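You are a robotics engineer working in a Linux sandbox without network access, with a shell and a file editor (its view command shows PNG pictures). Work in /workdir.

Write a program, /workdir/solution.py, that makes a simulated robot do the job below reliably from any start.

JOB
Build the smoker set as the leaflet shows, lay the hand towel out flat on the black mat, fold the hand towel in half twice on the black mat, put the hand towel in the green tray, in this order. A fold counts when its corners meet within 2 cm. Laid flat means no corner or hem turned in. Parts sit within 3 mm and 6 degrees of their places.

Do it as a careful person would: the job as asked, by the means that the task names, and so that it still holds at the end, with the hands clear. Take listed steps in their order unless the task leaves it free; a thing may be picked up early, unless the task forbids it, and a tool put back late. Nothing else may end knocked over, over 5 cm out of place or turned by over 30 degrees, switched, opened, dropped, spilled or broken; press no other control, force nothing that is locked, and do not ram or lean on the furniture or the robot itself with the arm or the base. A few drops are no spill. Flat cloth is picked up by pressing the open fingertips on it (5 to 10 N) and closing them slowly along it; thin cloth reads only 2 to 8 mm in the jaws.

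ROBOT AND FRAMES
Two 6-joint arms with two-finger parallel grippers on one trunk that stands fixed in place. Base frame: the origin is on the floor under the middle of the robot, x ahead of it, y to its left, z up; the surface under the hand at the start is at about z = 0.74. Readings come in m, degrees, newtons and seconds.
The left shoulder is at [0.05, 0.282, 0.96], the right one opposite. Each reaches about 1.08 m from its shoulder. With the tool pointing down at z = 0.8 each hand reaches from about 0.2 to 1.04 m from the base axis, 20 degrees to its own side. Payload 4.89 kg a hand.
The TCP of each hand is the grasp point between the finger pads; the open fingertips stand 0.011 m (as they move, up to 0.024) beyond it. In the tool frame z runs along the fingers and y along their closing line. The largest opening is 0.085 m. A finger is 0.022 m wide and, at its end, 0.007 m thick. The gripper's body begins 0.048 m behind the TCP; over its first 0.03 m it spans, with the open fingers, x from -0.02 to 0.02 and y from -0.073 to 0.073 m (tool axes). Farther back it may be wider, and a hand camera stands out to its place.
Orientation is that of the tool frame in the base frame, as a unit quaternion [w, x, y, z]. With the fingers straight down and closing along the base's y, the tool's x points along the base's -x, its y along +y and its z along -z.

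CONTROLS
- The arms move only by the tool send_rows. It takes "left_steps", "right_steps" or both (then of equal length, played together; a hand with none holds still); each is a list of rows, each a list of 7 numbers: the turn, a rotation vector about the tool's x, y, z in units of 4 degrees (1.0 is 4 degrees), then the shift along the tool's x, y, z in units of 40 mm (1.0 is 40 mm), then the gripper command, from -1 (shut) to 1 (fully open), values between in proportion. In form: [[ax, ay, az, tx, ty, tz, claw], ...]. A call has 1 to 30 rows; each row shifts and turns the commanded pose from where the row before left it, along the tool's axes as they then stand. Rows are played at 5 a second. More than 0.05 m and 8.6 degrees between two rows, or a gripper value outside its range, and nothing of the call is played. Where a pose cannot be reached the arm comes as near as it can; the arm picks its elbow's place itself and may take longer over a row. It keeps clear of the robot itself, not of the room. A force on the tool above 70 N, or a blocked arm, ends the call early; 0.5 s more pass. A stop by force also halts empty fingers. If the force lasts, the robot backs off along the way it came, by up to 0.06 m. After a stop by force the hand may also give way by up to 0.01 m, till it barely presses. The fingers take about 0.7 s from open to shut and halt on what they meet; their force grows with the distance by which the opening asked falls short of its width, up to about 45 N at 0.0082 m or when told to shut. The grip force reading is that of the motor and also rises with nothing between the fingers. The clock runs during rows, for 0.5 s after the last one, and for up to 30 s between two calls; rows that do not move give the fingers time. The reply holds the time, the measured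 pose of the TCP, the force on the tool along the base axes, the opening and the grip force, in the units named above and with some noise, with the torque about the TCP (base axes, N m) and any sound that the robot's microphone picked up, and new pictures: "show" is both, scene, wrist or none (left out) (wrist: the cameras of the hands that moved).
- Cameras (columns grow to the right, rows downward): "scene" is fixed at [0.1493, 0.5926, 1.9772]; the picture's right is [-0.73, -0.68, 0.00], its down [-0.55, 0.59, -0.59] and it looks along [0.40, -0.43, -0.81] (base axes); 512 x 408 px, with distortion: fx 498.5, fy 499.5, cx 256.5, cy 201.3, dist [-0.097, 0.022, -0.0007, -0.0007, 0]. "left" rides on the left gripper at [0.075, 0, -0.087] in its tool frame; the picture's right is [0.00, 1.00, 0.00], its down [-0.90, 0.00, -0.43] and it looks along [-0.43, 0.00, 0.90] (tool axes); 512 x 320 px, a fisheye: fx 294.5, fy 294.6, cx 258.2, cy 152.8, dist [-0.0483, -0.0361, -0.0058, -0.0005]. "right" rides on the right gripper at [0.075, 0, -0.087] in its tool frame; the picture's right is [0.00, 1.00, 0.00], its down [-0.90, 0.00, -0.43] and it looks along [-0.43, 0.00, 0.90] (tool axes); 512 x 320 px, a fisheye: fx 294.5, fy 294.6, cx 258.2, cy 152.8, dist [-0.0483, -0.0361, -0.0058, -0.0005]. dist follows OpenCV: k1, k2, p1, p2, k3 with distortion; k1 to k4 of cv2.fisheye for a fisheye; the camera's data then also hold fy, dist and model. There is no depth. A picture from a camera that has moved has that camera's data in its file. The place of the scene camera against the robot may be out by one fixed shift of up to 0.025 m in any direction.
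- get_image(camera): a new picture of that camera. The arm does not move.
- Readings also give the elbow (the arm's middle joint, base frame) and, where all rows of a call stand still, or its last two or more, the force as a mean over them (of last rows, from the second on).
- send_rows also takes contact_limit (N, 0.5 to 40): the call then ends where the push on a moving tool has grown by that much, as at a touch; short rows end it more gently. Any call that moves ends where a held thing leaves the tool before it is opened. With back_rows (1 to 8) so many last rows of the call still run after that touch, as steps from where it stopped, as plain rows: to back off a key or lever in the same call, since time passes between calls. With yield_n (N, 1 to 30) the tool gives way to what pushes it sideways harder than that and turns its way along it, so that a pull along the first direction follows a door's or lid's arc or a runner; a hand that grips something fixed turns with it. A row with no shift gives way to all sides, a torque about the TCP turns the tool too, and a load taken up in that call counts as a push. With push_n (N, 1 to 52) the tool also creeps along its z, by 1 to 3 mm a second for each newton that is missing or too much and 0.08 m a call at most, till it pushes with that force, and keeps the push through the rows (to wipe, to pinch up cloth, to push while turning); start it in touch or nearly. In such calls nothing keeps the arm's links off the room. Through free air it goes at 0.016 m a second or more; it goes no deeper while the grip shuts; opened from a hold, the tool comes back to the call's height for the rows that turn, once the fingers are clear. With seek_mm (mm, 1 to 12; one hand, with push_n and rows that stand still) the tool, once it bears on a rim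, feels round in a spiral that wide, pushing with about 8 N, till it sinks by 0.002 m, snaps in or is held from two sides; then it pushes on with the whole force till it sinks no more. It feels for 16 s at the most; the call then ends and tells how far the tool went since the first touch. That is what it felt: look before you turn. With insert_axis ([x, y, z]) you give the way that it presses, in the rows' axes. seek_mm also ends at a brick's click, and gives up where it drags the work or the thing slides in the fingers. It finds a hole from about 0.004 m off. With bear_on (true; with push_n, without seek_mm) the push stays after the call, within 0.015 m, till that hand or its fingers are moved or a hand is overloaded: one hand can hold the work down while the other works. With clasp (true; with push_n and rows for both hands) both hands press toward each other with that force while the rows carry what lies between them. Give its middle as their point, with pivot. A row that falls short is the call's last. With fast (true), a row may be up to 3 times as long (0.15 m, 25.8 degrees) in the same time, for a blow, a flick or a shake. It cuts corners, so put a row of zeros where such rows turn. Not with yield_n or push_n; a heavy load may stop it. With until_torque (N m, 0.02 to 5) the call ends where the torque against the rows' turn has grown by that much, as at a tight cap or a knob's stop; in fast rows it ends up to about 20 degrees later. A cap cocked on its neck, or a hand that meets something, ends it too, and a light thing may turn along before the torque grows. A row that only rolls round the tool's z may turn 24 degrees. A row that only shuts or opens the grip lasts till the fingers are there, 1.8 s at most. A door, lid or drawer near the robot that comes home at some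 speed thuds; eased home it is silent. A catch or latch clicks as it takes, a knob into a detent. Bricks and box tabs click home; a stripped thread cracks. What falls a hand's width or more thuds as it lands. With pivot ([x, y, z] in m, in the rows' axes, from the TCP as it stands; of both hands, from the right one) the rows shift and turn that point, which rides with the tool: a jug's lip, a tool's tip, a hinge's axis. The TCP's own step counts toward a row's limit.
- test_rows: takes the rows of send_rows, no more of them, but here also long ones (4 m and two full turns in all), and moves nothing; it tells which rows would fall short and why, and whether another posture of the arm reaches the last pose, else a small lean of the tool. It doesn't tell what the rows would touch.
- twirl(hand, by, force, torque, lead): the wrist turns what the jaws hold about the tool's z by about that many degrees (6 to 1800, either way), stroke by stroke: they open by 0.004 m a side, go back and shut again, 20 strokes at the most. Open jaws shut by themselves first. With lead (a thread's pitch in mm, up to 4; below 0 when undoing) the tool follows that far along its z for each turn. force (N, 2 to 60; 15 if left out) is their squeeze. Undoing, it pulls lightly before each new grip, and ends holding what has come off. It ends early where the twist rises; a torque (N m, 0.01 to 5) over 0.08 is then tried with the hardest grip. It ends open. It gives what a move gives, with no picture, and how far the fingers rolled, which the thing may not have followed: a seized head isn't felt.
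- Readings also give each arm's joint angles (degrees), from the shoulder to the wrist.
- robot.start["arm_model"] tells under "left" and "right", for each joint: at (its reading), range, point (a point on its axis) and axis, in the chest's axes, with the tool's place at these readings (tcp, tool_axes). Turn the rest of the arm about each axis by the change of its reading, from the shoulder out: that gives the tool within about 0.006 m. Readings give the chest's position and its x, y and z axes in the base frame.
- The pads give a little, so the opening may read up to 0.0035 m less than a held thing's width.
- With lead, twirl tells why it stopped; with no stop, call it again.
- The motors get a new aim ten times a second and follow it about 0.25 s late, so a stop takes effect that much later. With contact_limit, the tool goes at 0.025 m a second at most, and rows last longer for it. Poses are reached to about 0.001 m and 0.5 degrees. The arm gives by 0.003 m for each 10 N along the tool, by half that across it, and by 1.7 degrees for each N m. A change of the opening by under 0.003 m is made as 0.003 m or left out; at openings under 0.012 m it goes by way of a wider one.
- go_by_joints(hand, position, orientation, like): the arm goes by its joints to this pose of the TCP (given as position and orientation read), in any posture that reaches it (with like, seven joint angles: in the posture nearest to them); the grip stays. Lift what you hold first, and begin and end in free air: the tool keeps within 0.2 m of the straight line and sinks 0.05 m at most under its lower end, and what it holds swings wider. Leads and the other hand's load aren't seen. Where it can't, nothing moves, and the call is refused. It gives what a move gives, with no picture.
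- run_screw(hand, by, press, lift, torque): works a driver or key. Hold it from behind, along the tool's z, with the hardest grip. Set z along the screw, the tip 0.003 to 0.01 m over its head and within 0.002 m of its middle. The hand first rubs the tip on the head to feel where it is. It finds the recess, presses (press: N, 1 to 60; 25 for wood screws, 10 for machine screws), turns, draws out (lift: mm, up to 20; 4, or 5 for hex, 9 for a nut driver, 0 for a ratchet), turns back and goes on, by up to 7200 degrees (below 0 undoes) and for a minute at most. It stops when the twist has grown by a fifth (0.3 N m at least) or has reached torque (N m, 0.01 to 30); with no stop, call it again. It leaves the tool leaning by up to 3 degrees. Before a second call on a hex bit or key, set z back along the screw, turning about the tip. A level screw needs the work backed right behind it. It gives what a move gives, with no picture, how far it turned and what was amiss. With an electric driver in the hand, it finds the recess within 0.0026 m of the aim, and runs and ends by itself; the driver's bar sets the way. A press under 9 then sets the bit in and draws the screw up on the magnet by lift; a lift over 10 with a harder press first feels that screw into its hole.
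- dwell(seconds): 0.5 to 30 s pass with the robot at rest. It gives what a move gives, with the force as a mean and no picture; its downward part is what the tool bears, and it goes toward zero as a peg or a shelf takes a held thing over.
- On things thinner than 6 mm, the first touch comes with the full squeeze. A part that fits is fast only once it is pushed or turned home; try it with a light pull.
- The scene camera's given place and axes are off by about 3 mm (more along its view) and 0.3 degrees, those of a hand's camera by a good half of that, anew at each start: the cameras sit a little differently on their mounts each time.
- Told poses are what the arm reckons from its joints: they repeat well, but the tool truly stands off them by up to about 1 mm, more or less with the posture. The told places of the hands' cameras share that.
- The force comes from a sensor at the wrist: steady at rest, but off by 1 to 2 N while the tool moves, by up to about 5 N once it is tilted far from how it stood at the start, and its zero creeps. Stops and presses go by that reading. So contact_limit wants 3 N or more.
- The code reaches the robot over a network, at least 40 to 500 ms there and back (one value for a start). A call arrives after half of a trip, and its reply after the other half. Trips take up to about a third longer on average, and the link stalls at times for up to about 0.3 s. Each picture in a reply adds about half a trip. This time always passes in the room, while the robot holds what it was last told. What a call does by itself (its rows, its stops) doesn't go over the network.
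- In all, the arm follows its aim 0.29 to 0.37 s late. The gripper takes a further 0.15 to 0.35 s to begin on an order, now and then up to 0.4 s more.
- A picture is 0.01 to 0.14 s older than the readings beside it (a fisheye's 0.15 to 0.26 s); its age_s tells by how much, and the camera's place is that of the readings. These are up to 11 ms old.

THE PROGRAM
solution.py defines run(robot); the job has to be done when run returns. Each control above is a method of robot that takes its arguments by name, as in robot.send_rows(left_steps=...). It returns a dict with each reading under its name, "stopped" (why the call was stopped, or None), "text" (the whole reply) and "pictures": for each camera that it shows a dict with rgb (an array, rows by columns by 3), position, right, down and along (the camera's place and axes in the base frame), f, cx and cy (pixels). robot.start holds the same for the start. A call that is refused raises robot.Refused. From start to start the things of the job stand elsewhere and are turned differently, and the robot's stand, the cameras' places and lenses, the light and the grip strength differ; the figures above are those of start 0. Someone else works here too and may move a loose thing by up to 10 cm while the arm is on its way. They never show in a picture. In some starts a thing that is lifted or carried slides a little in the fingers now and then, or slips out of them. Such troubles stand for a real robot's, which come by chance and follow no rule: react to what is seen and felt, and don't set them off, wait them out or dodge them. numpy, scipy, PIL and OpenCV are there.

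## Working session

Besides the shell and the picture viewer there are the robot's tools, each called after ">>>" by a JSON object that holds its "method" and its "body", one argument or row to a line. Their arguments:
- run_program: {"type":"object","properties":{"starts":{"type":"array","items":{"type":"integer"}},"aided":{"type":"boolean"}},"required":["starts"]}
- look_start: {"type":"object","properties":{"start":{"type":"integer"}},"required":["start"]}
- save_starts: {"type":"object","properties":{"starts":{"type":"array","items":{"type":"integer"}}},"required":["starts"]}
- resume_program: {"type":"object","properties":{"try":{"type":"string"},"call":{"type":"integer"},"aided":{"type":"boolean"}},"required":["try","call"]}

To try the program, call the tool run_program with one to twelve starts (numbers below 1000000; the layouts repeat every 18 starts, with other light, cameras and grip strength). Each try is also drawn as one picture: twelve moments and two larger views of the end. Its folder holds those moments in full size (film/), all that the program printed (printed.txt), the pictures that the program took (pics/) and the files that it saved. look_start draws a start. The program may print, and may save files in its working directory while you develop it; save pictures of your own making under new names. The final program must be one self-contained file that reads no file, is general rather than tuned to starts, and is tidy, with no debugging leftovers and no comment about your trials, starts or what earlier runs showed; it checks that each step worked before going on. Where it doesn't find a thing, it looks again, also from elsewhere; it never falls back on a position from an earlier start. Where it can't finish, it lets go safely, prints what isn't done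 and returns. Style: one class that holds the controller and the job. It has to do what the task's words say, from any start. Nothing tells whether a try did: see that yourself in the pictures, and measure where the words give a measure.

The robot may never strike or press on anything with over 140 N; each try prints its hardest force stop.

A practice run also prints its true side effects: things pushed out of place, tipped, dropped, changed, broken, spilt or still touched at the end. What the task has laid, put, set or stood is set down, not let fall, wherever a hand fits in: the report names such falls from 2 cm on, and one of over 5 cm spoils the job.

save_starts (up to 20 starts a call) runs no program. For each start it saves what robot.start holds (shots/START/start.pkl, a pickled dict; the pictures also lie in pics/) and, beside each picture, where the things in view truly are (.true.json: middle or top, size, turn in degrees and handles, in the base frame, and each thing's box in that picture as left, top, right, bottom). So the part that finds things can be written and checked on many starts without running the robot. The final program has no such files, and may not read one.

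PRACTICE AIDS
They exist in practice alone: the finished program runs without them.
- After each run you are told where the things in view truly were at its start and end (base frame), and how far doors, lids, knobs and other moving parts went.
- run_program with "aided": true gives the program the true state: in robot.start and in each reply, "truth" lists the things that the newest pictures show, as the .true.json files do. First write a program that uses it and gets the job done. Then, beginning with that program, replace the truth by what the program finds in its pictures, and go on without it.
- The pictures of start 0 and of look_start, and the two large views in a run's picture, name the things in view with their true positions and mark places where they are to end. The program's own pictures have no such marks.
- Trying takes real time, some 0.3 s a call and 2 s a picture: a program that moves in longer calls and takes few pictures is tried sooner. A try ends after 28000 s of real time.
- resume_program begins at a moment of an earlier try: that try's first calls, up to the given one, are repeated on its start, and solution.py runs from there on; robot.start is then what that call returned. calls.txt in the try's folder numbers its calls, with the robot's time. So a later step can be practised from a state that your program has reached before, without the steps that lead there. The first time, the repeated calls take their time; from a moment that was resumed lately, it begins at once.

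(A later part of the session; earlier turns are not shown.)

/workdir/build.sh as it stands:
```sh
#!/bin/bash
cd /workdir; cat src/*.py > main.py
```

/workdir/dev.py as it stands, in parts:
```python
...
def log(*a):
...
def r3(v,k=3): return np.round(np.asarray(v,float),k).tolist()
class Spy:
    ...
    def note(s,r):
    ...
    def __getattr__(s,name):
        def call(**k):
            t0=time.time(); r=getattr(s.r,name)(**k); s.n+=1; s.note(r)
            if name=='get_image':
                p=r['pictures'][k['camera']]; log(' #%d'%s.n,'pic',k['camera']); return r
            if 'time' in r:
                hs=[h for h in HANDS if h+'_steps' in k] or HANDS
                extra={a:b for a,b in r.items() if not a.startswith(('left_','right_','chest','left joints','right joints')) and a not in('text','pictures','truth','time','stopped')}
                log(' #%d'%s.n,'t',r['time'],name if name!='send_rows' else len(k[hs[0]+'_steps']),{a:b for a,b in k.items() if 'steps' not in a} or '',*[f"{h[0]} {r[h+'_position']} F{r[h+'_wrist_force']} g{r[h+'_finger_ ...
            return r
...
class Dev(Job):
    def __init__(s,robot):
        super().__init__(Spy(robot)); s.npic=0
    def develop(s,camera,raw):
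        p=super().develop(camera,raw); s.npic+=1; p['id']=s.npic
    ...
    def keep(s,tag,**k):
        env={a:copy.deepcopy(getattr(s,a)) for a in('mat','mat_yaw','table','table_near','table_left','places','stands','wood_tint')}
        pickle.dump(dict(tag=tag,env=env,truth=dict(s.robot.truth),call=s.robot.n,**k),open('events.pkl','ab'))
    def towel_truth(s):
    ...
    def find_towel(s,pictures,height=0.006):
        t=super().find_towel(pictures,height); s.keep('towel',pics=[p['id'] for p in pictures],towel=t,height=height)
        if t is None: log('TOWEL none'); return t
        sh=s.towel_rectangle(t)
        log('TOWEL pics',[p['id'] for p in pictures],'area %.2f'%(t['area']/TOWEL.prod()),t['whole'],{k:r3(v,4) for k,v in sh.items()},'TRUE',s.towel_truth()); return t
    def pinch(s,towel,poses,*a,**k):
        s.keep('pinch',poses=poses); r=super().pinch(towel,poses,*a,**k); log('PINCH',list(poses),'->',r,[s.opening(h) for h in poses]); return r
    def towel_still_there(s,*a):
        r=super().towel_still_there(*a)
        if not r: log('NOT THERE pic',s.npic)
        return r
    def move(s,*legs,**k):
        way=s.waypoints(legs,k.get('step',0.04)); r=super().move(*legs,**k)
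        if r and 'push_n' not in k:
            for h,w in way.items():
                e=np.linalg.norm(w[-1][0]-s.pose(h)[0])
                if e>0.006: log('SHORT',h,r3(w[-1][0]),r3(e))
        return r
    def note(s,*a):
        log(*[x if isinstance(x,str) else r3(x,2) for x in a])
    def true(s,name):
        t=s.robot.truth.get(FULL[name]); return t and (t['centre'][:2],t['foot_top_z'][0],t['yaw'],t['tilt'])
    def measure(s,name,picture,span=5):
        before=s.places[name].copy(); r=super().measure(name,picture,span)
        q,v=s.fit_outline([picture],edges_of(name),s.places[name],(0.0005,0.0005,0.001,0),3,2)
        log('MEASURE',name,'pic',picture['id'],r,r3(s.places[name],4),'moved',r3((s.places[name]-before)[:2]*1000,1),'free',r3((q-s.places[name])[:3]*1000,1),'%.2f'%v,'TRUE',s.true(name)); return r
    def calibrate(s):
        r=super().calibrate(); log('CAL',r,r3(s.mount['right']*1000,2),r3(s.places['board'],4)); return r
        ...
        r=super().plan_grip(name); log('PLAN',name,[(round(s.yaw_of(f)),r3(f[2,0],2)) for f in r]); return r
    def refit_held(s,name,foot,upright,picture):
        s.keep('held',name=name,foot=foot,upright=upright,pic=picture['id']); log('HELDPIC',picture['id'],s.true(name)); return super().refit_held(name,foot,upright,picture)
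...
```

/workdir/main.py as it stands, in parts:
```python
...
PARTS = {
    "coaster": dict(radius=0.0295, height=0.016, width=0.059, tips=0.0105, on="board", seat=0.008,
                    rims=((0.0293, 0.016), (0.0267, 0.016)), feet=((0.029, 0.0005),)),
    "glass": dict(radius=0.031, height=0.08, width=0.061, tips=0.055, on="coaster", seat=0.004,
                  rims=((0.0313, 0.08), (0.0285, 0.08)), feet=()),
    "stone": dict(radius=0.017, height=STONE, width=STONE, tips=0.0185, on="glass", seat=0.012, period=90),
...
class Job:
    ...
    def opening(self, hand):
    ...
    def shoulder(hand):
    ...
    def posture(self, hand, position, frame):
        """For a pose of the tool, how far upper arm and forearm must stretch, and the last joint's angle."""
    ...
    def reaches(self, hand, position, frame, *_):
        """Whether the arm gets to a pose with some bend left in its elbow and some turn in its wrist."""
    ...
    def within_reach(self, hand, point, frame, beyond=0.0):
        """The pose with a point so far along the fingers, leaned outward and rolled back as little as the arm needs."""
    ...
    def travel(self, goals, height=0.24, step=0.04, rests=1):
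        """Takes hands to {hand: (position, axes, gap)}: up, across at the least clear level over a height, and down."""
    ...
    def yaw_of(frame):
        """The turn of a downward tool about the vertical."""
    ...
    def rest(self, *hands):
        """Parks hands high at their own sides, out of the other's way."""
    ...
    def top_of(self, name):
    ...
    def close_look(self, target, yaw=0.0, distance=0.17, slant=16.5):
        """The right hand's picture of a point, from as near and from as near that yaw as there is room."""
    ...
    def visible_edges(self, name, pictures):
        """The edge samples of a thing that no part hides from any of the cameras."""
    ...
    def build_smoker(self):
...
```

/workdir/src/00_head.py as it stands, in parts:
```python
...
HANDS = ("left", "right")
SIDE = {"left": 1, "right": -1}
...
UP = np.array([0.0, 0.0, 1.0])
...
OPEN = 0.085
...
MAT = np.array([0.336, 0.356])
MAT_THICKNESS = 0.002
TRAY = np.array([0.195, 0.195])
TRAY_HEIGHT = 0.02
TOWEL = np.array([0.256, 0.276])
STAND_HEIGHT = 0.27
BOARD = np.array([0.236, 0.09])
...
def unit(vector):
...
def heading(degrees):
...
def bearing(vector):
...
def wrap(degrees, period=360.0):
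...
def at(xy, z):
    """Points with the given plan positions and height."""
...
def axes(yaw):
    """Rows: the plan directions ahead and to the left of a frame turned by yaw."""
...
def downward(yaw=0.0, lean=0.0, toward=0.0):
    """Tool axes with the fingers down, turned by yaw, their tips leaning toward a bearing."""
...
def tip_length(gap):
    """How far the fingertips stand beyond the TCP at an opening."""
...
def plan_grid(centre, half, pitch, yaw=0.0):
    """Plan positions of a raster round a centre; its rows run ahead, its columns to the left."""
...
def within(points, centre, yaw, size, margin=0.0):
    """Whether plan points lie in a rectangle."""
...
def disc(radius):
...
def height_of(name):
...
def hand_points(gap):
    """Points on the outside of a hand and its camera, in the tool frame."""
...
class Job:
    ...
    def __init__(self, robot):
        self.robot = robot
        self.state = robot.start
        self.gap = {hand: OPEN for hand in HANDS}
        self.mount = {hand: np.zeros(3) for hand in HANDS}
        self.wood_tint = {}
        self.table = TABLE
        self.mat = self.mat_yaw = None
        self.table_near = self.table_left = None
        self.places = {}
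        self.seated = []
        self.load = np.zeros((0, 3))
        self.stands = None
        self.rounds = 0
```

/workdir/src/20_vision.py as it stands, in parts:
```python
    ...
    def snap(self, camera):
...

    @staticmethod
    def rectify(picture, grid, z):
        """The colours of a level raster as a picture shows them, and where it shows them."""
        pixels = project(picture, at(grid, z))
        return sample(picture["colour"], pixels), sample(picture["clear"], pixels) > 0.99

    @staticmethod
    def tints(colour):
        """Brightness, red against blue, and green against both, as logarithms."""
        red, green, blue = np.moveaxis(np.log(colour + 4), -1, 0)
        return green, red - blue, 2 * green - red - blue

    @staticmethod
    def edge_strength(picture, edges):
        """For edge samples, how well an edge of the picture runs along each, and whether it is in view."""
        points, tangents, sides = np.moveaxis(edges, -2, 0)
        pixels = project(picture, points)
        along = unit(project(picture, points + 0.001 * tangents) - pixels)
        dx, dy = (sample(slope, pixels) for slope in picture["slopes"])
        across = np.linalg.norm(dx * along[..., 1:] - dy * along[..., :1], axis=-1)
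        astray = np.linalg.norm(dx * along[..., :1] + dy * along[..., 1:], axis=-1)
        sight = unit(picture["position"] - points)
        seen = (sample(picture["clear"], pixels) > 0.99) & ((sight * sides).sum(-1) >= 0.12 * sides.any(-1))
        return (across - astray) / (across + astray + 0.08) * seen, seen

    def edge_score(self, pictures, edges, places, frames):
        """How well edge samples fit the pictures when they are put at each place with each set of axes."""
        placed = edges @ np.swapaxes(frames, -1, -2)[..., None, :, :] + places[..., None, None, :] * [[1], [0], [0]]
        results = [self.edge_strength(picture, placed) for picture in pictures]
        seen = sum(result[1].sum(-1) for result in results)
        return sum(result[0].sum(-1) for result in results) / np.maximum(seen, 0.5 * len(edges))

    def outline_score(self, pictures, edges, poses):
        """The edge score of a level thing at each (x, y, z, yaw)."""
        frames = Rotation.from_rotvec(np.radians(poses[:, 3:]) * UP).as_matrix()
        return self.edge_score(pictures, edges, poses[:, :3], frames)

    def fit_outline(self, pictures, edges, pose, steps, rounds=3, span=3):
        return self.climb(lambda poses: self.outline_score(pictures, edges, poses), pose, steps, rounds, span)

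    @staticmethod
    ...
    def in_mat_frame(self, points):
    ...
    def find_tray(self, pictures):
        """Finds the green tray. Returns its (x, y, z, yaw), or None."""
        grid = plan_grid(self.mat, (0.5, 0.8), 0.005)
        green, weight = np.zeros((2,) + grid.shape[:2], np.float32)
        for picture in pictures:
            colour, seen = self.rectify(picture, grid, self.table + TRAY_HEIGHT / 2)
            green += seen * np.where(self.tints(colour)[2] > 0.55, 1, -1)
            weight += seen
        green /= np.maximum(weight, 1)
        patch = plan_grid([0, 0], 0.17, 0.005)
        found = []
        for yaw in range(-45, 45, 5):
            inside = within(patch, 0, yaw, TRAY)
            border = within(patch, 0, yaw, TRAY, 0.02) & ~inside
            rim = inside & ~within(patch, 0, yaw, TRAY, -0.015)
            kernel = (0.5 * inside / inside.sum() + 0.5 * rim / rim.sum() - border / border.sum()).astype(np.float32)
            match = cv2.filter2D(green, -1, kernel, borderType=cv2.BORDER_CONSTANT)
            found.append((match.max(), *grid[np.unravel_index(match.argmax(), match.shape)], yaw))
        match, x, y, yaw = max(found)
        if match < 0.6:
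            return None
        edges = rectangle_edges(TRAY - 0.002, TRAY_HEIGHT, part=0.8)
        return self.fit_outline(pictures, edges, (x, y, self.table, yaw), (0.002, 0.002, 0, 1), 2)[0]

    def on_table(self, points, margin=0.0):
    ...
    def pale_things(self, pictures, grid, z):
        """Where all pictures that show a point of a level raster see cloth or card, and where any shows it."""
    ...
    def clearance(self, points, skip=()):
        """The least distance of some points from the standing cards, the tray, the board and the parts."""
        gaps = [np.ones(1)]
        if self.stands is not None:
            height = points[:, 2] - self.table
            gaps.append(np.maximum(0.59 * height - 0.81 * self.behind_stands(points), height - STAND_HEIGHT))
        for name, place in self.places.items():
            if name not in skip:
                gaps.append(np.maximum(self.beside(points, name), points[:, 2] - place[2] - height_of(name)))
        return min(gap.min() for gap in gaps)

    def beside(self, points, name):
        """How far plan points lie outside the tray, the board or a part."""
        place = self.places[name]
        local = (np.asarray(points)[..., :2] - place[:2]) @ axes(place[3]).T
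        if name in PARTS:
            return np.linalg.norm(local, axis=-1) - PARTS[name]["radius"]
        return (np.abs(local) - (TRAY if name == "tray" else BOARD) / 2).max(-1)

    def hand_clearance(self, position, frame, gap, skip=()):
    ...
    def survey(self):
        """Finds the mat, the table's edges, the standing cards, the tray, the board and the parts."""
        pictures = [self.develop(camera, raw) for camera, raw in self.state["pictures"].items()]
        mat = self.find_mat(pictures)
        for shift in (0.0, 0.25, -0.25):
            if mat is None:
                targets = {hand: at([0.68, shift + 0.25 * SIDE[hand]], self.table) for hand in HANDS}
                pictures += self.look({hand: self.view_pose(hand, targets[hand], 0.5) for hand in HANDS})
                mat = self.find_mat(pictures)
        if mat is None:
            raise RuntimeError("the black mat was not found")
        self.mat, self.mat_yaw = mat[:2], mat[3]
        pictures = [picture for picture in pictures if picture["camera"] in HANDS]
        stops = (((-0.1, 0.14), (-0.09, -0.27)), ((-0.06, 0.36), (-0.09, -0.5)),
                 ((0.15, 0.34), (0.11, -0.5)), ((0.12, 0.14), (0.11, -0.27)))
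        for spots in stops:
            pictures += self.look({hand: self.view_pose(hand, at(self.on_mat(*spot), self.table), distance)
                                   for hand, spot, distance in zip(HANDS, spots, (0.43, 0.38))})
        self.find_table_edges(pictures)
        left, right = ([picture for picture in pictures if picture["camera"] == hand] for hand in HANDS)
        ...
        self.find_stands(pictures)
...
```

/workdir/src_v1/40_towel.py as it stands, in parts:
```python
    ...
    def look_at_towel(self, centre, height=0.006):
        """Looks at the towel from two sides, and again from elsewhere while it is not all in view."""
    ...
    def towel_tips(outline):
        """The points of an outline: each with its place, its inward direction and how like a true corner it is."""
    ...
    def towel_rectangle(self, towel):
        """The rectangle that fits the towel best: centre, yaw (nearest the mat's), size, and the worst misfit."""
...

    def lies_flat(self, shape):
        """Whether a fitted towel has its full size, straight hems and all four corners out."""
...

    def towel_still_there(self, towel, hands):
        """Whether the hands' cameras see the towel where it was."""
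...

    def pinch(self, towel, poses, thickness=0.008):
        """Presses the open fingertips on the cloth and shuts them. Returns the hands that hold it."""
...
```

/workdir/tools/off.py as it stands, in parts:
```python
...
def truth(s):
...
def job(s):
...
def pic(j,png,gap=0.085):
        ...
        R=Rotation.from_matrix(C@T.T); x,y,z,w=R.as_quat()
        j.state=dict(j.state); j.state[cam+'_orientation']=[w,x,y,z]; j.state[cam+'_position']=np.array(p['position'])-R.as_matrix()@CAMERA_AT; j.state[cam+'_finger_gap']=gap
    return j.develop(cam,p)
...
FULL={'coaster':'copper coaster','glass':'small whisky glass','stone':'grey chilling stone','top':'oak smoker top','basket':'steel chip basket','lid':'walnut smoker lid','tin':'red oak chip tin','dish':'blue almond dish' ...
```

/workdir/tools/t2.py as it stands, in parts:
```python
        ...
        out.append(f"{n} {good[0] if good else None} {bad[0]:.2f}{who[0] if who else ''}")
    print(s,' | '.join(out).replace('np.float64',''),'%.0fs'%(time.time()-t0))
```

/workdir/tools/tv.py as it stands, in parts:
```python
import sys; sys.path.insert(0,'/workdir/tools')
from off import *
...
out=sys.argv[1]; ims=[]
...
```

```bash
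cd /workdir
python3 - <<'EOF'
p='/workdir/src/40_towel.py'; s=open(p).read()
head=s[:s.index('    def lies_flat')]
new='''    @staticmethod
    def lies_flat(shape):
        """Whether a fitted towel has its full size, straight hems and all four corners out."""
        return np.all(np.abs(shape["size"] - TOWEL) < 0.011) and shape["misfit"] < 0.009 and shape["corner_gap"] < 0.01

    # ------------------------------------------------------------------ handling cloth

    def pinch_pose(self, hand, hem, inward, bite, camera_side):
        """A pose with a fingertip on the table on either side of a hem, and the way it shifts as it shuts; or None."""
        depth, spare, creep = bite
        point, gap = hem + inward * (depth - spare) / 2, depth + spare
        yaw = bearing(inward) - 90
        if -heading(yaw) @ camera_side < 0:
            yaw += 180
        options = itertools.product((0, 15, -15, 30, -30, 45, -45), range(-36, 37, 4), (0, 180))
        for swing, lean, flip in sorted(options, key=lambda o: abs(o[0]) + abs(o[1]) + o[2] / 3):
            frame = downward(yaw + swing + flip, lean, yaw + swing)
            position = at(point, self.table + MAT_THICKNESS + 0.011 * abs(frame[2, 0])) - tip_length(gap) * frame[:, 2]
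            fingertips = point + np.outer([-1, 1], frame[:2, 1]) * (gap / 2 + 0.004)
            if (self.reaches(hand, position + 0.03 * UP, frame) and self.on_table(fingertips, 0.004).all()
                    and self.hand_clearance(position, frame, gap) > 0.004):
                return position, frame, gap, frame[:, 1] * np.sign(frame[:2, 1] @ inward) * creep * gap / 2
        return None

    def towel_still_there(self, towel, hands):
        """Whether the hands' cameras see the towel where it was."""
        grid = plan_grid(towel["centre"], 0.22, 0.004)
        views = [self.pale_things([self.snap(hand)], grid, self.table + 0.008) for hand in hands]
        outline = (towel["outline"] - grid[0, 0])[:, ::-1] / 0.004
        body = cv2.fillPoly(np.zeros(grid.shape[:2], np.uint8), [outline.round().astype(np.int32)], 1)
        inside = cv2.erode(body, disc(3)) > 0
        around = (cv2.dilate(body, disc(10)) > cv2.dilate(body, disc(5))) & within(grid, self.mat, self.mat_yaw, MAT, -0.01)
        return any(pale[inside].sum() >= 0.75 * shown[inside].sum() and pale[around].sum() <= 0.15 * shown[around].sum() + 5
                   for pale, shown in views)

    def pinch(self, towel, poses, thickness=0.008):
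        """Presses the open fingertips on the cloth and shuts them. Returns the hands that hold it."""
        self.rest(*(hand for hand in HANDS if hand not in poses))
        above = {hand: self.within_reach(hand, p + 0.08 * UP, f) + (g,) for hand, (p, f, g, _) in poses.items()}
        if not self.travel(above, 0.2) or not self.towel_still_there(towel, poses):
            return []
        if not self.move({hand: (p + (thickness + 0.02) * UP, f) for hand, (p, f, _, _) in poses.items()},
                         {**{hand: (p + thickness * UP,) for hand, (p, *_) in poses.items()}, "step": 0.01}):
            return []
        self.move({**{hand: () for hand in poses}, "rows": 3},
                  {**{hand: (self.pose(hand)[0] + poses[hand][3], None, 0.0) for hand in poses}, "rows": 8}, push_n=7)
        self.move({**{hand: (self.pose(hand)[0] + 0.015 * UP,) for hand in poses}, "step": 0.008})
        return [hand for hand in poses if self.holds_cloth(hand)]

    def holds_cloth(self, hand):
        return self.gap[hand] == 0 and self.opening(hand) > 0.0012

    def cloth_pose(self, hand, point, height, frame):
        """The pose with the shut fingertips at a height over a point of the mat."""
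        return self.within_reach(hand, at(point, self.table + MAT_THICKNESS + height), frame, tip_length(0.005))

    def fingertips(self, hand):
        position, frame = self.pose(hand)
        return position + tip_length(0.005) * frame[:, 2]

    def let_go(self, hands, away=np.zeros(2), gap=0.035):
        """Opens the fingers a little and draws them off the cloth, upward and in a direction."""
        poses = {hand: self.pose(hand) for hand in hands}
        self.move({hand: (None, None, gap) for hand in hands}, {"rows": 5},
                  {**{hand: (p + at(0.025 * away, 0.028),) for hand, (p, _) in poses.items()}, "step": 0.008},
                  {hand: self.within_reach(hand, p + at(0.035 * away, 0.08), f) for hand, (p, f) in poses.items()}, step=0.02)

    def set_cloth_down(self, hands):
        """Lowers whatever cloth the hands hold and lets it go."""
        holding = [hand for hand in hands if self.holds_cloth(hand)]
        if holding:
            self.move({hand: self.cloth_pose(hand, self.fingertips(hand), 0.03, self.pose(hand)[1]) for hand in holding},
                      step=0.025)
        self.let_go(hands)

    # ------------------------------------------------------------------ laying the towel out

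    def take_a_corner(self, towel, pull, hands, misses):
        """Pinches the towel's most corner-like tip in about a direction. Returns the hand and the way into the cloth."""
        def worth(tip):
            missed = sum(np.linalg.norm(tip["at"] - point) < 0.03 for point in misses)
            return tip["corner"] - 1.2 * (tip["inward"] @ pull) - 0.6 * missed + self.random.normal(0, 0.15)

        bite = (min(0.036 + 0.01 * len(misses), 0.06), 0.009, 0.0)
        for tip, hand in itertools.product(sorted(self.towel_tips(towel["outline"]), key=worth, reverse=True), hands):
            pose = self.pinch_pose(hand, tip["at"], tip["inward"], bite, heading(180 - 30 * SIDE[hand]))
            if pose is not None:
                if self.pinch(towel, {hand: pose}, 0.016):
                    return hand, tip["inward"]
                misses.append(tip["at"])
                self.let_go([hand])
                return None, None
        raise RuntimeError("no point of the towel can be taken hold of")

    def drag_towel(self, towel, misses):
        """Pulls the towel by a tip across the middle of the mat. Returns where it should then lie."""
        pull = unit(self.on_mat(0.03, 0) - towel["centre"] + self.random.normal(0, 0.01, 2))
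        end = self.on_mat(*np.clip(self.in_mat_frame(self.mat + 0.16 * pull) + [0.02, 0], -0.14, [0.11, 0.15]))
        hands = sorted(HANDS, key=lambda name: max(np.linalg.norm(p - self.shoulder(name)[:2]) for p in (towel["centre"], end)))
        hand, inward = self.take_a_corner(towel, pull, hands[:1], misses)
        if hand is None:
            return towel["centre"]
        held = self.pose(hand)[1]
        yaw = self.yaw_of(held) + np.clip(wrap(bearing(-pull) - bearing(inward)), -45, 45)
        frame = downward(np.clip(yaw, -130, 130))
        self.move({hand: self.cloth_pose(hand, self.fingertips(hand), 0.05, held)},
                  {hand: self.cloth_pose(hand, end - 0.03 * pull, 0.05, frame)},
                  {hand: self.cloth_pose(hand, end, 0.01, frame)}, step=0.03)
        self.let_go([hand], pull / 2)
        return end - 0.17 * pull

    def trail_towel(self):
        """Lets the towel hang by the left hand alone and lays it out along the mat's diagonal."""
        way = heading(self.mat_yaw + 45)
        held = self.pose("left")[1]
        yaw = self.mat_yaw + (-45 if abs(wrap(self.yaw_of(held) - self.mat_yaw + 45)) < 150 else 135)
        path = ((0.22, 0.39, 0), (0.2, 0.34, 5), (0.14, 0.3, 10), (0.0, 0.16, 20), (-0.13, 0.03, 25), (-0.16, 0.012, 25))
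        legs = [{"left": self.cloth_pose("left", self.mat + along * way, height, downward(yaw, lean, bearing(way)))}
                for along, height, lean in path]
        if self.move({"left": self.cloth_pose("left", self.fingertips("left"), 0.39, held)}, legs[0], {"rows": 3}, *legs[1:], step=0.028):
            self.let_go(["left"], -way, 0.02)
        else:
            self.set_cloth_down(["left"])

    def choose_pair(self, towel, noise, misses):
        """Pinch poses for the two points of the towel most likely to be the ends of one hem; or None."""
        choices = []
        for first, second in itertools.combinations(self.towel_tips(towel["outline"]), 2):
            line = first["at"] - second["at"]
            length = np.linalg.norm(line)
            normal = unit(line[::-1] * [-1, 1])
            sides = (towel["body"] - first["at"]) @ normal
            beyond = min((sides > 0.01).mean(), (sides < -0.01).mean())
            missed = sum(np.linalg.norm(tip["at"] - point) < 0.03 for point in misses for tip in (first, second))
            worth = (first["corner"] + second["corner"] + 0.8 * np.exp(-0.5 * ((length - TOWEL + 0.01) / 0.035) ** 2)
                     - 3 * beyond - 10 * max(length - 0.29, 0) - 0.4 * missed + self.random.normal(0, noise))
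            worth += 0.2 * abs(unit(line) @ heading(self.mat_yaw + 90))
            if line @ heading(self.mat_yaw + 90) < 0:
                first, second = second, first
            if 0.16 < length < 0.31:
                choices.append((worth, first, second, normal * np.sign(sides.mean())))
        for _, first, second, normal in sorted(choices, key=lambda choice: -choice[0]):
            poses = {}
            for hand, tip, other in (("left", first, second), ("right", second, first)):
                across = normal if normal @ tip["inward"] > 0.5 else tip["inward"]
                outward = unit(tip["at"] - other["at"])
                hem = tip["at"] + 0.018 * (tip["inward"] - across * (across @ tip["inward"]))
                poses[hand] = self.pinch_pose(hand, hem, across, self.v["lay_bite"], outward)
                if poses[hand] is None or poses[hand][1][:2, 0] @ outward < 0:
                    break
            else:
                return poses
        return None

    def held_edge(self, ahead, height, width, lean=0.0):
        """Poses of both hands holding an edge of the towel across the mat."""
        poses = {}
        for hand in HANDS:
            point = self.on_mat(ahead, SIDE[hand] * width / 2 + max(0, width - 0.27) / 3)
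            frame = downward(self.mat_yaw - 90 * SIDE[hand], lean, self.mat_yaw)
            poses[hand] = self.cloth_pose(hand, point, height, frame)
        return poses

    def hang_and_lay(self, towel, poses, misses):
        """Lifts the towel by two points, pulls the edge between them taut and lays it out from the far side."""
        holding = self.pinch(towel, poses)
        tips = {hand: self.fingertips(hand)[:2] for hand in HANDS}
        if len(holding) < 2:
            misses += [tips[hand] for hand in HANDS if hand not in holding]
            return self.set_cloth_down(HANDS)
        middle, line = (tips["left"] + tips["right"]) / 2, tips["left"] - tips["right"]
        width = np.linalg.norm(line) - 0.01
        swing = wrap(bearing(line) - self.mat_yaw - 90)
        legs = []
        for part, height in ((0.0, 0.1), (0.33, 0.24), (0.67, 0.3)):
            centre = middle + (self.on_mat(0.0, 0) - middle) * min(1, 0.25 + 1.5 * part)
            yaw = self.mat_yaw + swing * (1 - part)
            legs.append({hand: self.cloth_pose(hand, centre + SIDE[hand] * width / 2 * heading(yaw + 90), height,
                                               downward(yaw - 90 * SIDE[hand])) for hand in HANDS})
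        if not self.move(*legs, self.held_edge(0.03, 0.32, width), step=0.035) or not all(map(self.holds_cloth, HANDS)):
            return self.set_cloth_down(HANDS)
        self.move(self.held_edge(0.03, 0.32, 0.32), step=0.005, contact_limit=3)
        width = np.linalg.norm((self.fingertips("left") - self.fingertips("right"))[:2]) - 0.006
        self.note("WIDTH", width * 1000)
        if self.holds_cloth("left") and (width > 0.3 or not self.holds_cloth("right")):
            self.move({"right": (None, None, OPEN)}, {"rows": 5})
            self.rest("right")
            return self.trail_towel()
        free, end, lean = TOWEL - self.v["lay_bite"][0], self.v["lay_bite"][0] - 0.148, self.v["lay_lean"]
        path = ((0.165, free - 0.012, 10), (0.125, free - 0.025, 12), (0.07, free - 0.07, 18), (-0.01, 0.1, 26),
                (end + 0.025, 0.028, lean), (end, 0.011, lean))
        if self.move(self.held_edge(0.17, free + 0.03, width, 10), {"rows": 3},
                     *({**self.held_edge(ahead, height, width, lean), "step": 0.018} for ahead, height, lean in path), step=0.025):
            self.let_go(HANDS, -heading(self.mat_yaw), self.v["lay_gap"])
        else:
            self.set_cloth_down(HANDS)

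    def spread_towel(self, centre):
        """Works on the towel until it lies flat and square on the mat. Returns it and its rectangle."""
        best, stuck, misses, last = 0.0, 0, [], None
        for _ in range(16):
            towel = self.look_at_towel(centre)
            shape = self.towel_rectangle(towel)
            on_mat = within(towel["outline"], self.mat, self.mat_yaw, MAT)
            if self.lies_flat(shape) and on_mat.all() and abs(shape["yaw"] - self.mat_yaw) < 15:
                return towel, shape
            if last is not None and np.linalg.norm(towel["centre"] - last) > 0.03:
                misses.clear()
            stuck = 0 if towel["area"] > best + 0.003 else stuck + 1
            best, last, centre = max(best, towel["area"]), towel["centre"], self.mat
            spread, off = towel["area"] / TOWEL ** 2, np.linalg.norm(towel["centre"] - self.mat)
            poses = None
            self.vary("lay")
            if off < 0.17 and (spread > 0.8 or stuck % 3 < 2):
                poses = self.choose_pair(towel, 0.1 * stuck if spread < 0.85 else 0.03 * stuck, misses)
            if poses is not None:
                self.hang_and_lay(towel, poses, misses)
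            elif off > 0.17 and self.beside(towel["centre"], "tray") > 0.03 and self.v["drag"]:
                centre = self.drag_towel(towel, misses)
            elif self.take_a_corner(towel, np.zeros(2), ["left"], misses)[0]:
                self.trail_towel()
            else:
                centre = towel["centre"]
        raise RuntimeError("the towel would not lie flat on the mat")

    # ------------------------------------------------------------------ folding

    def fold_over(self, towel, shape, direction, hands, thickness):
        """Takes the edge that lies against a direction and lays it on the opposite one. True if it was carried over."""
        length, width = np.abs(axes(bearing(direction)) @ axes(shape["yaw"]).T) @ shape["size"]
        aside = heading(bearing(direction) + 90)
        aside *= np.sign(aside @ heading(self.mat_yaw + 90) + 1e-6)
        lanes = {hand: shape["centre"] + aside * SIDE[hand] * (width / 2 - 0.016) * (len(hands) - 1) for hand in hands}
        poses = {}
        for hand in hands:
            camera_side = aside * SIDE[hand] if len(hands) == 2 else heading(180)
            poses[hand] = self.pinch_pose(hand, lanes[hand] - direction * length / 2, direction, self.v["bite"], camera_side)
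        if None in poses.values():
            return False
        if len(self.pinch(towel, poses, thickness + 0.004)) < len(hands):
            self.set_cloth_down(hands)
            return False
        span = length / 2 - self.v["short"]
        legs = []
        for angle in range(20, 181, 20):
            along, height = -span * np.cos(np.radians(angle)), 0.65 * span * np.sin(np.radians(angle))
            legs.append({})
            for hand in hands:
                yaw = self.yaw_of(poses[hand][1])
                yaw += wrap(bearing(direction) - 90 - yaw, 180) * angle / 180
                frame = downward(yaw, 35 * max(0, angle - 60) / 120, bearing(-direction))
                legs[-1][hand] = self.cloth_pose(hand, lanes[hand] + along * direction, height + thickness + 0.011, frame)
        carried = self.move(*legs, step=0.02) and all(map(self.holds_cloth, hands))
        if carried:
            self.let_go(hands, direction, 0.01 + 2 * thickness)
        else:
            self.set_cloth_down(hands)
        return carried

    def put_in_tray(self, towel, shape, edge):
        """Takes the folded towel by the edge in a direction, and lays it in the tray."""
        hand = "left"
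        length = np.abs(edge @ axes(shape["yaw"]).T) @ shape["size"]
        pose = self.pinch_pose(hand, shape["centre"] + edge * length / 2, -edge, self.v["bite"], heading(180))
        if pose is None:
            return False
        if not self.pinch(towel, {hand: pose}, 0.018):
            self.set_cloth_down([hand])
            return False
        ahead = heading(wrap(self.places["tray"][3], 90))
        yaw = self.yaw_of(pose[1])
        laid = bearing(ahead) - 90
        self.move({hand: self.cloth_pose(hand, shape["centre"] + edge * length * 0.25, 0.06, pose[1])},
                  {hand: self.cloth_pose(hand, shape["centre"] - edge * length * 0.1, 0.13, pose[1])},
                  {hand: self.cloth_pose(hand, shape["centre"] - edge * length * 0.1, 0.17, downward(yaw))}, step=0.02)
        end = self.v["bite"][0] - 0.074
        path = ((0.065, 0.17, 0), (0.065, 0.115, 5), (0.04, 0.09, 12), (0.0, 0.055, 20), (end + 0.012, 0.032, 25), (end, 0.022, 25))
        legs = [{hand: self.cloth_pose(hand, self.places["tray"][:2] + ahead * along, height, downward(laid, lean, bearing(ahead)))}
                for along, height, lean in path]
        self.move({**legs[0], "step": 0.025}, {"rows": 3}, *legs[1:], step=0.012)
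        self.let_go([hand], -0.4 * ahead, 0.035)
        return True
'''
open(p,'w').write(head+new)
p='/workdir/src/00_head.py'; s=open(p).read()
s=s.replace('TOWEL = np.array([0.256, 0.276])','TOWEL = 0.277').replace('self.rounds = 0','self.random = np.random.default_rng(0)')
open(p,'w').write(s)
p='/workdir/src/20_vision.py'; s=open(p).read()
s=s.replace('''        return (np.abs(local) - (TRAY if name == "tray" else BOARD) / 2).max(-1)
''','''        return (np.abs(local) - (TRAY if name == "tray" else BOARD) / 2).max(-1)
''').replace('''                gaps.append(np.maximum(self.beside(points, name), points[:, 2] - place[2] - height_of(name)))
''','''                aside = self.beside(points, name)
                if name == "tray":
                    aside = np.maximum(aside, -aside - TRAY_WALL)
                gaps.append(np.maximum(aside, points[:, 2] - place[2] - height_of(name)))
''')
open(p,'w').write(s)
p='/workdir/src/00_head.py'; s=open(p).read()
s=s.replace('TRAY_HEIGHT = 0.02\n','TRAY_HEIGHT = 0.02\nTRAY_WALL = 0.005\n'); open(p,'w').write(s)

p='/workdir/dev.py'; s=open(p).read()
s=s.replace("t['area']/TOWEL.prod()","t['area']/TOWEL**2")
s=s.replace("            if 'time' in r:\n","            if 'time' in r:\n                s.t=r['time']\n")
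s=s.replace("extra or '','rt","str(extra or '')[:260] if not r['stopped'] else r.get('heard',''),'rt").replace("(r['stopped'] or '')[:150]","(r['stopped'] or '')[:90]")
a=s.index('    def pinch(s'); b=s.index('    def towel_still_there')
s=s[:a]+'''    def pinch(s,towel,poses,*a,**k):
        r=super().pinch(towel,poses,*a,**k); log('PINCH',list(poses),'->',r,[s.opening(h) for h in poses])
        s.peek('pinched',list(poses),poses=poses); return r
    def peek(s,tag,hands,**k):
        if s.aided and s.stage in ('fold1','fold2','tray'):
            p=s.snap(hands[0]); s.keep(tag,pic=p['id'],tips={h:s.fingertips(h) for h in hands},gaps={h:s.opening(h) for h in hands},**k)
    def let_go(s,hands,*a,**k):
        s.peek('release',list(hands)); return super().let_go(hands,*a,**k)
    def vary(s,stage):
        s.stage=stage; s.v={k:v[s.rng.integers(len(v))] for k,v in s.variants[stage].items()}
        if 'both' in s.v: s.v['bite'],s.v['short']=s.v.pop('both')
        log('STEP',stage,s.v)
    def drag_towel(s,*a): log('STEP drag'); s.stage='drag'; return super().drag_towel(*a)
    def trail_towel(s,*a): log('STEP trail'); s.stage='trail'; return super().trail_towel(*a)
'''+s[b:]
s=s.replace("s.npic=0\n","s.npic=0; s.aided='truth' in robot.start; s.stage=None; s.v={}; s.rng=np.random.default_rng(int(np.asarray(robot.start['pictures']['scene']['rgb']).sum()))\n",1)
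s=s.replace("call=s.robot.n,**k),open('events","call=s.robot.n,t=s.robot.t,stage=s.stage,v=dict(s.v),**k),open('events")
a=s.index('    def measure(s'); b=s.index('    def calibrate')
s=s[:a]+'''    def measure(s,name,pictures,*a):
        before=s.places[name].copy(); r=super().measure(name,pictures,*a)
        v=s.outline_score(pictures,s.visible_edges(name,pictures),s.places[name][None])[0]
        log('MEASURE',name,'pic',[p['id'] for p in pictures],r,r3(s.places[name],4),'moved',r3((s.places[name]-before)[:3]*1000,1),'%.2f'%v,'TRUE',s.true(name)); return r
    def read_tin(s):
        super().read_tin(); log('TIN',s.npic,s.places['tin'][3],'TRUE',s.true('tin'))
'''+s[b:]
a=s.index('    def refit_held'); b=s.index('FULL=')
s=s[:a]+s[b:]
open(p,'w').write(s)
EOF
cat > solution.py <<'EOF'
import sys; sys.path.insert(0,'/workdir')
from dev import *
def run(robot):
    j=Dev(robot)
    j.variants={'lay':dict(lay_bite=[(0.03,0.006,0.0),(0.024,0.006,1.0),(0.026,0.006,0.5)],lay_lean=[30,38],lay_gap=[0.016,0.026],drag=[True,False]),
      'fold1':dict(both=[((0.023,0.006,1.0),0.024),((0.023,0.006,0.5),0.028),((0.023,0.007,0.0),0.033)]),
      'fold2':dict(both=[((0.032,0.008,0.0),0.044),((0.032,0.007,1.0),0.032),((0.042,0.007,1.0),0.042),((0.034,0.007,0.5),0.04)]),
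      'tray':dict(bite=[(0.037,0.013,0.0),(0.035,0.01,1.0),(0.045,0.01,0.5)])}
    try:
        j.survey(); j.keep('survey')
        j.build_smoker(); log('BUILT',j.robot.t)
    except Exception:
        log(traceback.format_exc()); print(traceback.format_exc()[-200:])
    t0=j.robot.t; centre=j.on_mat(-0.07,0.3)
    try:
        while j.robot.t<t0+480:
            towel,shape=j.spread_towel(centre); log('FLAT')
            j.vary('fold1'); ok=j.fold_over(towel,shape,-heading(shape['yaw']),HANDS,0.004); centre=j.mat
            if not ok: continue
            towel=j.look_at_towel(shape['centre']-0.06*heading(shape['yaw']),0.009); shape=j.towel_rectangle(towel)
            j.vary('fold2'); ok=j.fold_over(towel,shape,heading(shape['yaw']+90),['left'],0.008)
            if not ok: continue
            towel=j.look_at_towel(shape['centre']+0.06*heading(shape['yaw']+90),0.014); shape=j.towel_rectangle(towel)
            if shape['size'].max()>0.168: continue
            j.vary('tray')
            if j.put_in_tray(towel,shape,-heading(shape['yaw']+90)):
                centre=j.places['tray'][:2]; j.look_at_towel(centre,0.016); j.stage=None
    except Exception:
        log(traceback.format_exc()); print(traceback.format_exc()[-200:])
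EOF
./build.sh && python3 -c "import dev" && sed -n 28,45p dev.py
```

```text
        p=super().develop(camera,raw); s.npic+=1; p['id']=s.npic
        keep={k:raw[k] for k in raw}; st={k:v for k,v in s.state.items() if k not in('pictures','text','arm_model','truth')}
        pickle.dump(dict(camera=camera,raw=keep,state=st,truth=dict(s.robot.truth),mount=s.mount.get(camera),places=copy.deepcopy(s.places),call=s.robot.n),open('p%03d.pkl'%s.npic,'wb'))
        return p
    def keep(s,tag,**k):
        env={a:copy.deepcopy(getattr(s,a)) for a in('mat','mat_yaw','table','table_near','table_left','places','stands','wood_tint')}
        pickle.dump(dict(tag=tag,env=env,truth=dict(s.robot.truth),call=s.robot.n,t=s.robot.t,stage=s.stage,v=dict(s.v),**k),open('events.pkl','ab'))
    def towel_truth(s):
        t=s.robot.truth.get('hand towel'); return t and (t['own_corners'],t['lies_open'],t['top_z'])
    def find_towel(s,pictures,height=0.006):
        t=super().find_towel(pictures,height); s.keep('towel',pics=[p['id'] for p in pictures],towel=t,height=height)
        if t is None: log('TOWEL none'); return t
        sh=s.towel_rectangle(t)
        log('TOWEL pics',[p['id'] for p in pictures],'area %.2f'%(t['area']/TOWEL**2),t['whole'],{k:r3(v,4) for k,v in sh.items()},'TRUE',s.towel_truth()); return t
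    def pinch(s,towel,poses,*a,**k):
        r=super().pinch(towel,poses,*a,**k); log('PINCH',list(poses),'->',r,[s.opening(h) for h in poses])
        s.peek('pinched',list(poses),poses=poses); return r
    def peek(s,tag,hands,**k):
```

```bash
cd /workdir && cat > tools/dry.py <<'EOF'
"""kinematic dry run with a fake robot and true places"""
from off import *
import os,time,traceback
os.chdir('/tmp')
class Fake:
    Refused=Exception
    def __init__(s,start): s.start=start; s.st={k:v for k,v in start.items() if k!='pictures'}; s.t=0; s.width=0.004; s.bad={}
    def flag(s,k,v): s.bad[k]=v if k not in s.bad else min(s.bad[k],v)
    def send_rows(s,**k):
        st=dict(s.st); st['stopped']=None; j=s.j; n=len(next(v for a,v in k.items() if 'steps' in a)); P={}
        for h in HANDS:
            w,x,y,z=st[h+'_orientation']; P[h]=[np.array(st[h+'_position']),Rotation.from_quat([x,y,z,w]),st[h+'_finger_gap']]
        for i in range(n):
            for h in HANDS:
                if h+'_steps' in k:
                    r=k[h+'_steps'][i]; p,R,_=P[h]
                    assert np.linalg.norm(r[:3])*4<=8.6 and np.linalg.norm(r[3:6])*0.04<=0.05,r
                    p=p+R.apply(np.array(r[3:6])*0.04); R=R*Rotation.from_rotvec(np.radians(np.array(r[:3])*4)); g=max((r[6]+1)/2*OPEN,s.width if r[6]<-0.999 else 0); P[h]=[p,R,g]
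                    a,b=j.posture(h,p,R.as_matrix())
                    if a>0.812: s.flag((j.stage,h,'reach'),-round(a,3))
                    if abs(b)>172: s.flag((j.stage,h,'roll'),-round(abs(b)))
                    if j.stage not in PARTS:
                        c=j.hand_clearance(p,R.as_matrix(),g)
                        if c<0.008: s.flag((j.stage,h,'clear'),round(c,3))
            A,B=(P[h][0]+P[h][1].apply(hand_points(P[h][2])) for h in HANDS); d=np.linalg.norm(A[:,None]-B,axis=-1).min()
            if d<0.03: s.flag((j.stage,'hands'),round(d,3))
            if k.get('contact_limit')==3 and np.linalg.norm((P['left'][0]-P['right'][0]))>0.256: st['stopped']='contact'; break
        for h in HANDS:
            x,y,z,w=P[h][1].as_quat(); st[h+'_orientation']=[w,x,y,z]; st[h+'_position']=P[h][0]; st[h+'_finger_gap']=P[h][2]
        s.t+=n*0.2+0.8; s.st=st; return st
class J(Job):
    stage=None
    def snap(s,c): return {'tool':s.pose(c)}
    def measure(s,*a): return True
    def calibrate(s):
        for yaw in(-60,20,100): p=s.close_look(s.top_of('board'),yaw,0.2)
        return True
    def read_tin(s):
        for yaw in(-120,0,120): p=s.close_look(s.places['tin'][:3]+0.022*UP,yaw,0.2,42); print('<%d %.2f>'%(s.yaw_of(p['tool'][1]),p['tool'][0][2]-0.74),end='')
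    def place_part(s,name): s.stage=name; s.robot.width=PARTS[name]['width']; super().place_part(name); s.stage='push'
    def take(s,name,frame): print(name,round(s.yaw_of(frame)),round(np.degrees(frame[2,0])),end=' '); return super().take(name,frame)
    def towel_still_there(s,*a): return True
    def find_towel(s,*a): return s.fake
def rect(j,c,size,yaw=0):
    o=np.concatenate([np.linspace(a,b,int(np.linalg.norm(b-a)/0.002),endpoint=False) for a,b in zip(*(lambda k:(k,np.roll(k,-1,0)))(np.array([(1,-1),(1,1),(-1,1),(-1,-1)])*size/2))])@axes(yaw)+c
    return dict(outline=o,area=np.prod(size),centre=c,body=plan_grid(c,np.array(size)/2,0.006,yaw).reshape(-1,2),whole=True)
for s in map(int,sys.argv[1:]):
    j0=job(s); f=Fake(j0.state); j=J(f); f.j=j; T=truth(s); t0=time.time()
    j.mat=np.array(T['black mat']['top'][:2]); j.mat_yaw=0.0; j.table_near=-0.195; j.table_left=0.47
    v=np.arange(-1,0.6,0.004); j.stands=(v,np.where((v>-0.29)&(v<0.14),0.173,9.0))
    for n,m in {**FULL,'tray':'green tray'}.items():
        t=T.get(m) or dict(centre=j.mat+[0.17,0.32],yaw=0); j.places[n]=np.array([*t['centre'][:2],0.74,t['yaw'] if n in('board','stone','tin','tray') else 0.0])
    print('\n==',s,end=' ')
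    try:
        j.build_smoker(); print('sim',round(f.t),'cpu',round(time.time()-t0)); f.width=0.004
        j.v=dict(lay_bite=(0.03,0.006,0.0),lay_lean=38,lay_gap=0.026,bite=(0.03,0.007,1.0),short=0.03)
        heap=rect(j,np.array(T['hand towel']['centre'][:2]),np.array([0.15,0.17]),20)
        j.stage='look'; j.fake=heap; j.look_at_towel(heap['centre'])
        j.stage='drag'; j.drag_towel(heap,[]); j.stage='trail'; j.take_a_corner(heap,np.zeros(2),['left'],[]); j.trail_towel()
        j.stage='look'; j.look_at_towel(j.mat)
        j.stage='lay'; flat=rect(j,j.on_mat(-0.01,0),np.array([0.275,0.277])); j.hang_and_lay(flat,j.choose_pair(flat,0,[]),[])
        j.stage='look'; j.look_at_towel(j.mat)
        j.stage='fold1'; print(j.fold_over(flat,j.towel_rectangle(flat),-heading(0),HANDS,0.004),end=' ')
        j.stage='look'; half=rect(j,j.on_mat(-0.08,0),np.array([0.136,0.277])); j.look_at_towel(half['centre'])
        j.stage='fold2'; print(j.fold_over(half,j.towel_rectangle(half),heading(90),['left'],0.008),end=' ')
        j.stage='look'; q=rect(j,j.on_mat(-0.08,0.068),np.array([0.136,0.14])); j.look_at_towel(q['centre'])
        j.stage='tray'; print(j.put_in_tray(q,j.towel_rectangle(q),-heading(90)),end=' ')
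        j.stage='look'; j.look_at_towel(j.places['tray'][:2]); j.stage='untray'; q=rect(j,j.places['tray'][:2],np.array([0.136,0.14]),j.places['tray'][3]); j.take_a_corner(q,np.zeros(2),['left'],[]); j.trail_towel()
    except Exception: print(traceback.format_exc()[-500:])
    print('sim',round(f.t),f.bad)
EOF
cd tools && (python3 dry.py 0 4 5 8 > /tmp/d1.txt 2>&1 & python3 dry.py 14 16 12 10 > /tmp/d2.txt 2>&1; wait); cat /tmp/d1.txt /tmp/d2.txt | sed "s/np.float64//g"
```

```text
== 0 coaster 10 0 glass 0 0 stone -10 0 top -10 0 basket 10 0 lid 10 0 <-119 0.08><0 0.08><119 0.08>tin -120 0 <-119 0.17><0 0.09><119 0.09>dish -20 0 sim 303 cpu 3
True True True places['tray'][:2],np.array([0.136,0.14]),j.places['tray'][3]); j.take_a_corner(q,np.zeros(2),['left'],[]); j.trail_towel()
                                                                                                                                                        ~~~~~~~~~~~~~~~^^^^^^^^^^^^^^^^^^^^^^^^^^^
  File "/workdir/main.py", line 1197, in take_a_corner
    raise RuntimeError("no point of the towel can be taken hold of")
RuntimeError: no point of the towel can be taken hold of

sim 472 {}

== 4 coaster 10 0 glass -20 0 stone 10 0 top 0 0 basket 20 0 lid 50 0 <-119 0.08><0 0.08><119 0.08>tin 10 0 <-119 0.17><0 0.11><119 0.09>dish 0 0 sim 329 cpu 3
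True True True places['tray'][:2],np.array([0.136,0.14]),j.places['tray'][3]); j.take_a_corner(q,np.zeros(2),['left'],[]); j.trail_towel()
                                                                                                                                                        ~~~~~~~~~~~~~~~^^^^^^^^^^^^^^^^^^^^^^^^^^^
  File "/workdir/main.py", line 1197, in take_a_corner
    raise RuntimeError("no point of the towel can be taken hold of")
RuntimeError: no point of the towel can be taken hold of

sim 499 {('push', 'right', 'clear'): (-0.022)}

== 5 coaster -20 0 glass 0 0 stone -33 0 top 0 0 basket 10 0 lid 10 0 <-119 0.08><0 0.08><119 0.08>tin -93 6 <150 0.10><0 0.17><119 0.09>dish -30 0 sim 323 cpu 3
True True True places['tray'][:2],np.array([0.136,0.14]),j.places['tray'][3]); j.take_a_corner(q,np.zeros(2),['left'],[]); j.trail_towel()
                                                                                                                                                        ~~~~~~~~~~~~~~~^^^^^^^^^^^^^^^^^^^^^^^^^^^
  File "/workdir/main.py", line 1197, in take_a_corner
    raise RuntimeError("no point of the towel can be taken hold of")
RuntimeError: no point of the towel can be taken hold of

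sim 490 {}

== 8 coaster 10 0 glass 20 0 stone 1 0 top 0 0 basket 20 0 lid -10 0 <-119 0.08><0 0.08><119 0.08>tin 123 0 <-119 0.17><0 0.11><119 0.09>dish -20 0 sim 323 cpu 3
True True True places['tray'][:2],np.array([0.136,0.14]),j.places['tray'][3]); j.take_a_corner(q,np.zeros(2),['left'],[]); j.trail_towel()
                                                                                                                                                        ~~~~~~~~~~~~~~~^^^^^^^^^^^^^^^^^^^^^^^^^^^
  File "/workdir/main.py", line 1197, in take_a_corner
    raise RuntimeError("no point of the towel can be taken hold of")
RuntimeError: no point of the towel can be taken hold of

sim 492 {('push', 'right', 'clear'): (-0.009)}

== 14 coaster 0 0 glass -20 0 stone 17 0 top -10 0 basket 10 -6 lid -20 0 <-119 0.08><0 0.08><119 0.08>tin 58 0 <-119 0.17><0 0.11><119 0.09>dish 0 0 sim 293 cpu 2
True True True places['tray'][:2],np.array([0.136,0.14]),j.places['tray'][3]); j.take_a_corner(q,np.zeros(2),['left'],[]); j.trail_towel()
                                                                                                                                                        ~~~~~~~~~~~~~~~^^^^^^^^^^^^^^^^^^^^^^^^^^^
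  File "/workdir/main.py", line 1197, in take_a_corner
    raise RuntimeError("no point of the towel can be taken hold of")
RuntimeError: no point of the towel can be taken hold of

sim 464 {}

== 16 coaster 60 0 glass 30 0 stone 55 0 top 30 0 basket 40 0 lid 50 0 <-119 0.08><0 0.08><119 0.08>tin -14 0 <-119 0.17><0 0.09><119 0.09>dish 20 6 sim 307 cpu 3
True True True places['tray'][:2],np.array([0.136,0.14]),j.places['tray'][3]); j.take_a_corner(q,np.zeros(2),['left'],[]); j.trail_towel()
                                                                                                                                                        ~~~~~~~~~~~~~~~^^^^^^^^^^^^^^^^^^^^^^^^^^^
  File "/workdir/main.py", line 1197, in take_a_corner
    raise RuntimeError("no point of the towel can be taken hold of")
RuntimeError: no point of the towel can be taken hold of

sim 484 {}

== 12 coaster -20 0 glass 0 0 stone -33 0 top -10 0 basket 0 0 lid 0 0 <-119 0.08><0 0.08><119 0.08>tin -115 0 <-59 0.09><0 0.09><119 0.11>dish -20 6 sim 315 cpu 3
True True True places['tray'][:2],np.array([0.136,0.14]),j.places['tray'][3]); j.take_a_corner(q,np.zeros(2),['left'],[]); j.trail_towel()
                                                                                                                                                        ~~~~~~~~~~~~~~~^^^^^^^^^^^^^^^^^^^^^^^^^^^
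  File "/workdir/main.py", line 1197, in take_a_corner
    raise RuntimeError("no point of the towel can be taken hold of")
RuntimeError: no point of the towel can be taken hold of

sim 484 {}

== 10 coaster -20 0 glass -30 0 stone -90 0 top -10 0 basket 10 0 lid -30 0 <-119 0.08><0 0.08><119 0.08>tin 138 0 <150 0.09><0 0.17><119 0.09>dish -20 0 sim 317 cpu 3
True True True places['tray'][:2],np.array([0.136,0.14]),j.places['tray'][3]); j.take_a_corner(q,np.zeros(2),['left'],[]); j.trail_towel()
                                                                                                                                                        ~~~~~~~~~~~~~~~^^^^^^^^^^^^^^^^^^^^^^^^^^^
  File "/workdir/main.py", line 1197, in take_a_corner
    raise RuntimeError("no point of the towel can be taken hold of")
RuntimeError: no point of the towel can be taken hold of

sim 484 {}
```

```bash
cd /workdir && python3 - <<'EOF'
p='/workdir/src/40_towel.py'; s=open(p).read()
s=s.replace('''        bite = (min(0.036 + 0.01 * len(misses), 0.06), 0.009, 0.0)
        for tip, hand in itertools.product(sorted(self.towel_tips(towel["outline"]), key=worth, reverse=True), hands):
            pose = self.pinch_pose(hand, tip["at"], tip["inward"], bite, heading(180 - 30 * SIDE[hand]))
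''','''        bite = (min(0.036 + 0.01 * len(misses), 0.06), 0.009, 0.0)
        tips = sorted(self.towel_tips(towel["outline"]), key=worth, reverse=True)
        for inset, tip, hand in itertools.product((0, 0.015, 0.035), tips, hands):
            hem = tip["at"] + inset * tip["inward"]
            pose = self.pinch_pose(hand, hem, tip["inward"], bite, heading(180 - 30 * SIDE[hand]))
''')
open(p,'w').write(s)
EOF
./build.sh; cd tools; python3 dry.py 14 16 1 | sed "s/np.float64//g" | tail -8
```

```text
== 14 coaster 0 0 glass -20 0 stone 17 0 top -10 0 basket 10 -6 lid -20 0 <-119 0.08><0 0.08><119 0.08>tin 58 0 <-119 0.17><0 0.11><119 0.09>dish 0 0 sim 293 cpu 2
True True True sim 491 {}

== 16 coaster 60 0 glass 30 0 stone 55 0 top 30 0 basket 40 0 lid 50 0 <-119 0.08><0 0.08><119 0.08>tin -14 0 <-119 0.17><0 0.09><119 0.09>dish 20 6 sim 307 cpu 3
True True True sim 507 {}

== 1 coaster 10 0 glass -30 0 stone 76 0 top -10 0 basket 10 0 lid 10 0 <-59 0.08><0 0.08><119 0.08>tin -25 0 <-119 0.17><0 0.11><119 0.09>dish -30 0 sim 302 cpu 3
True True True sim 501 {}
```

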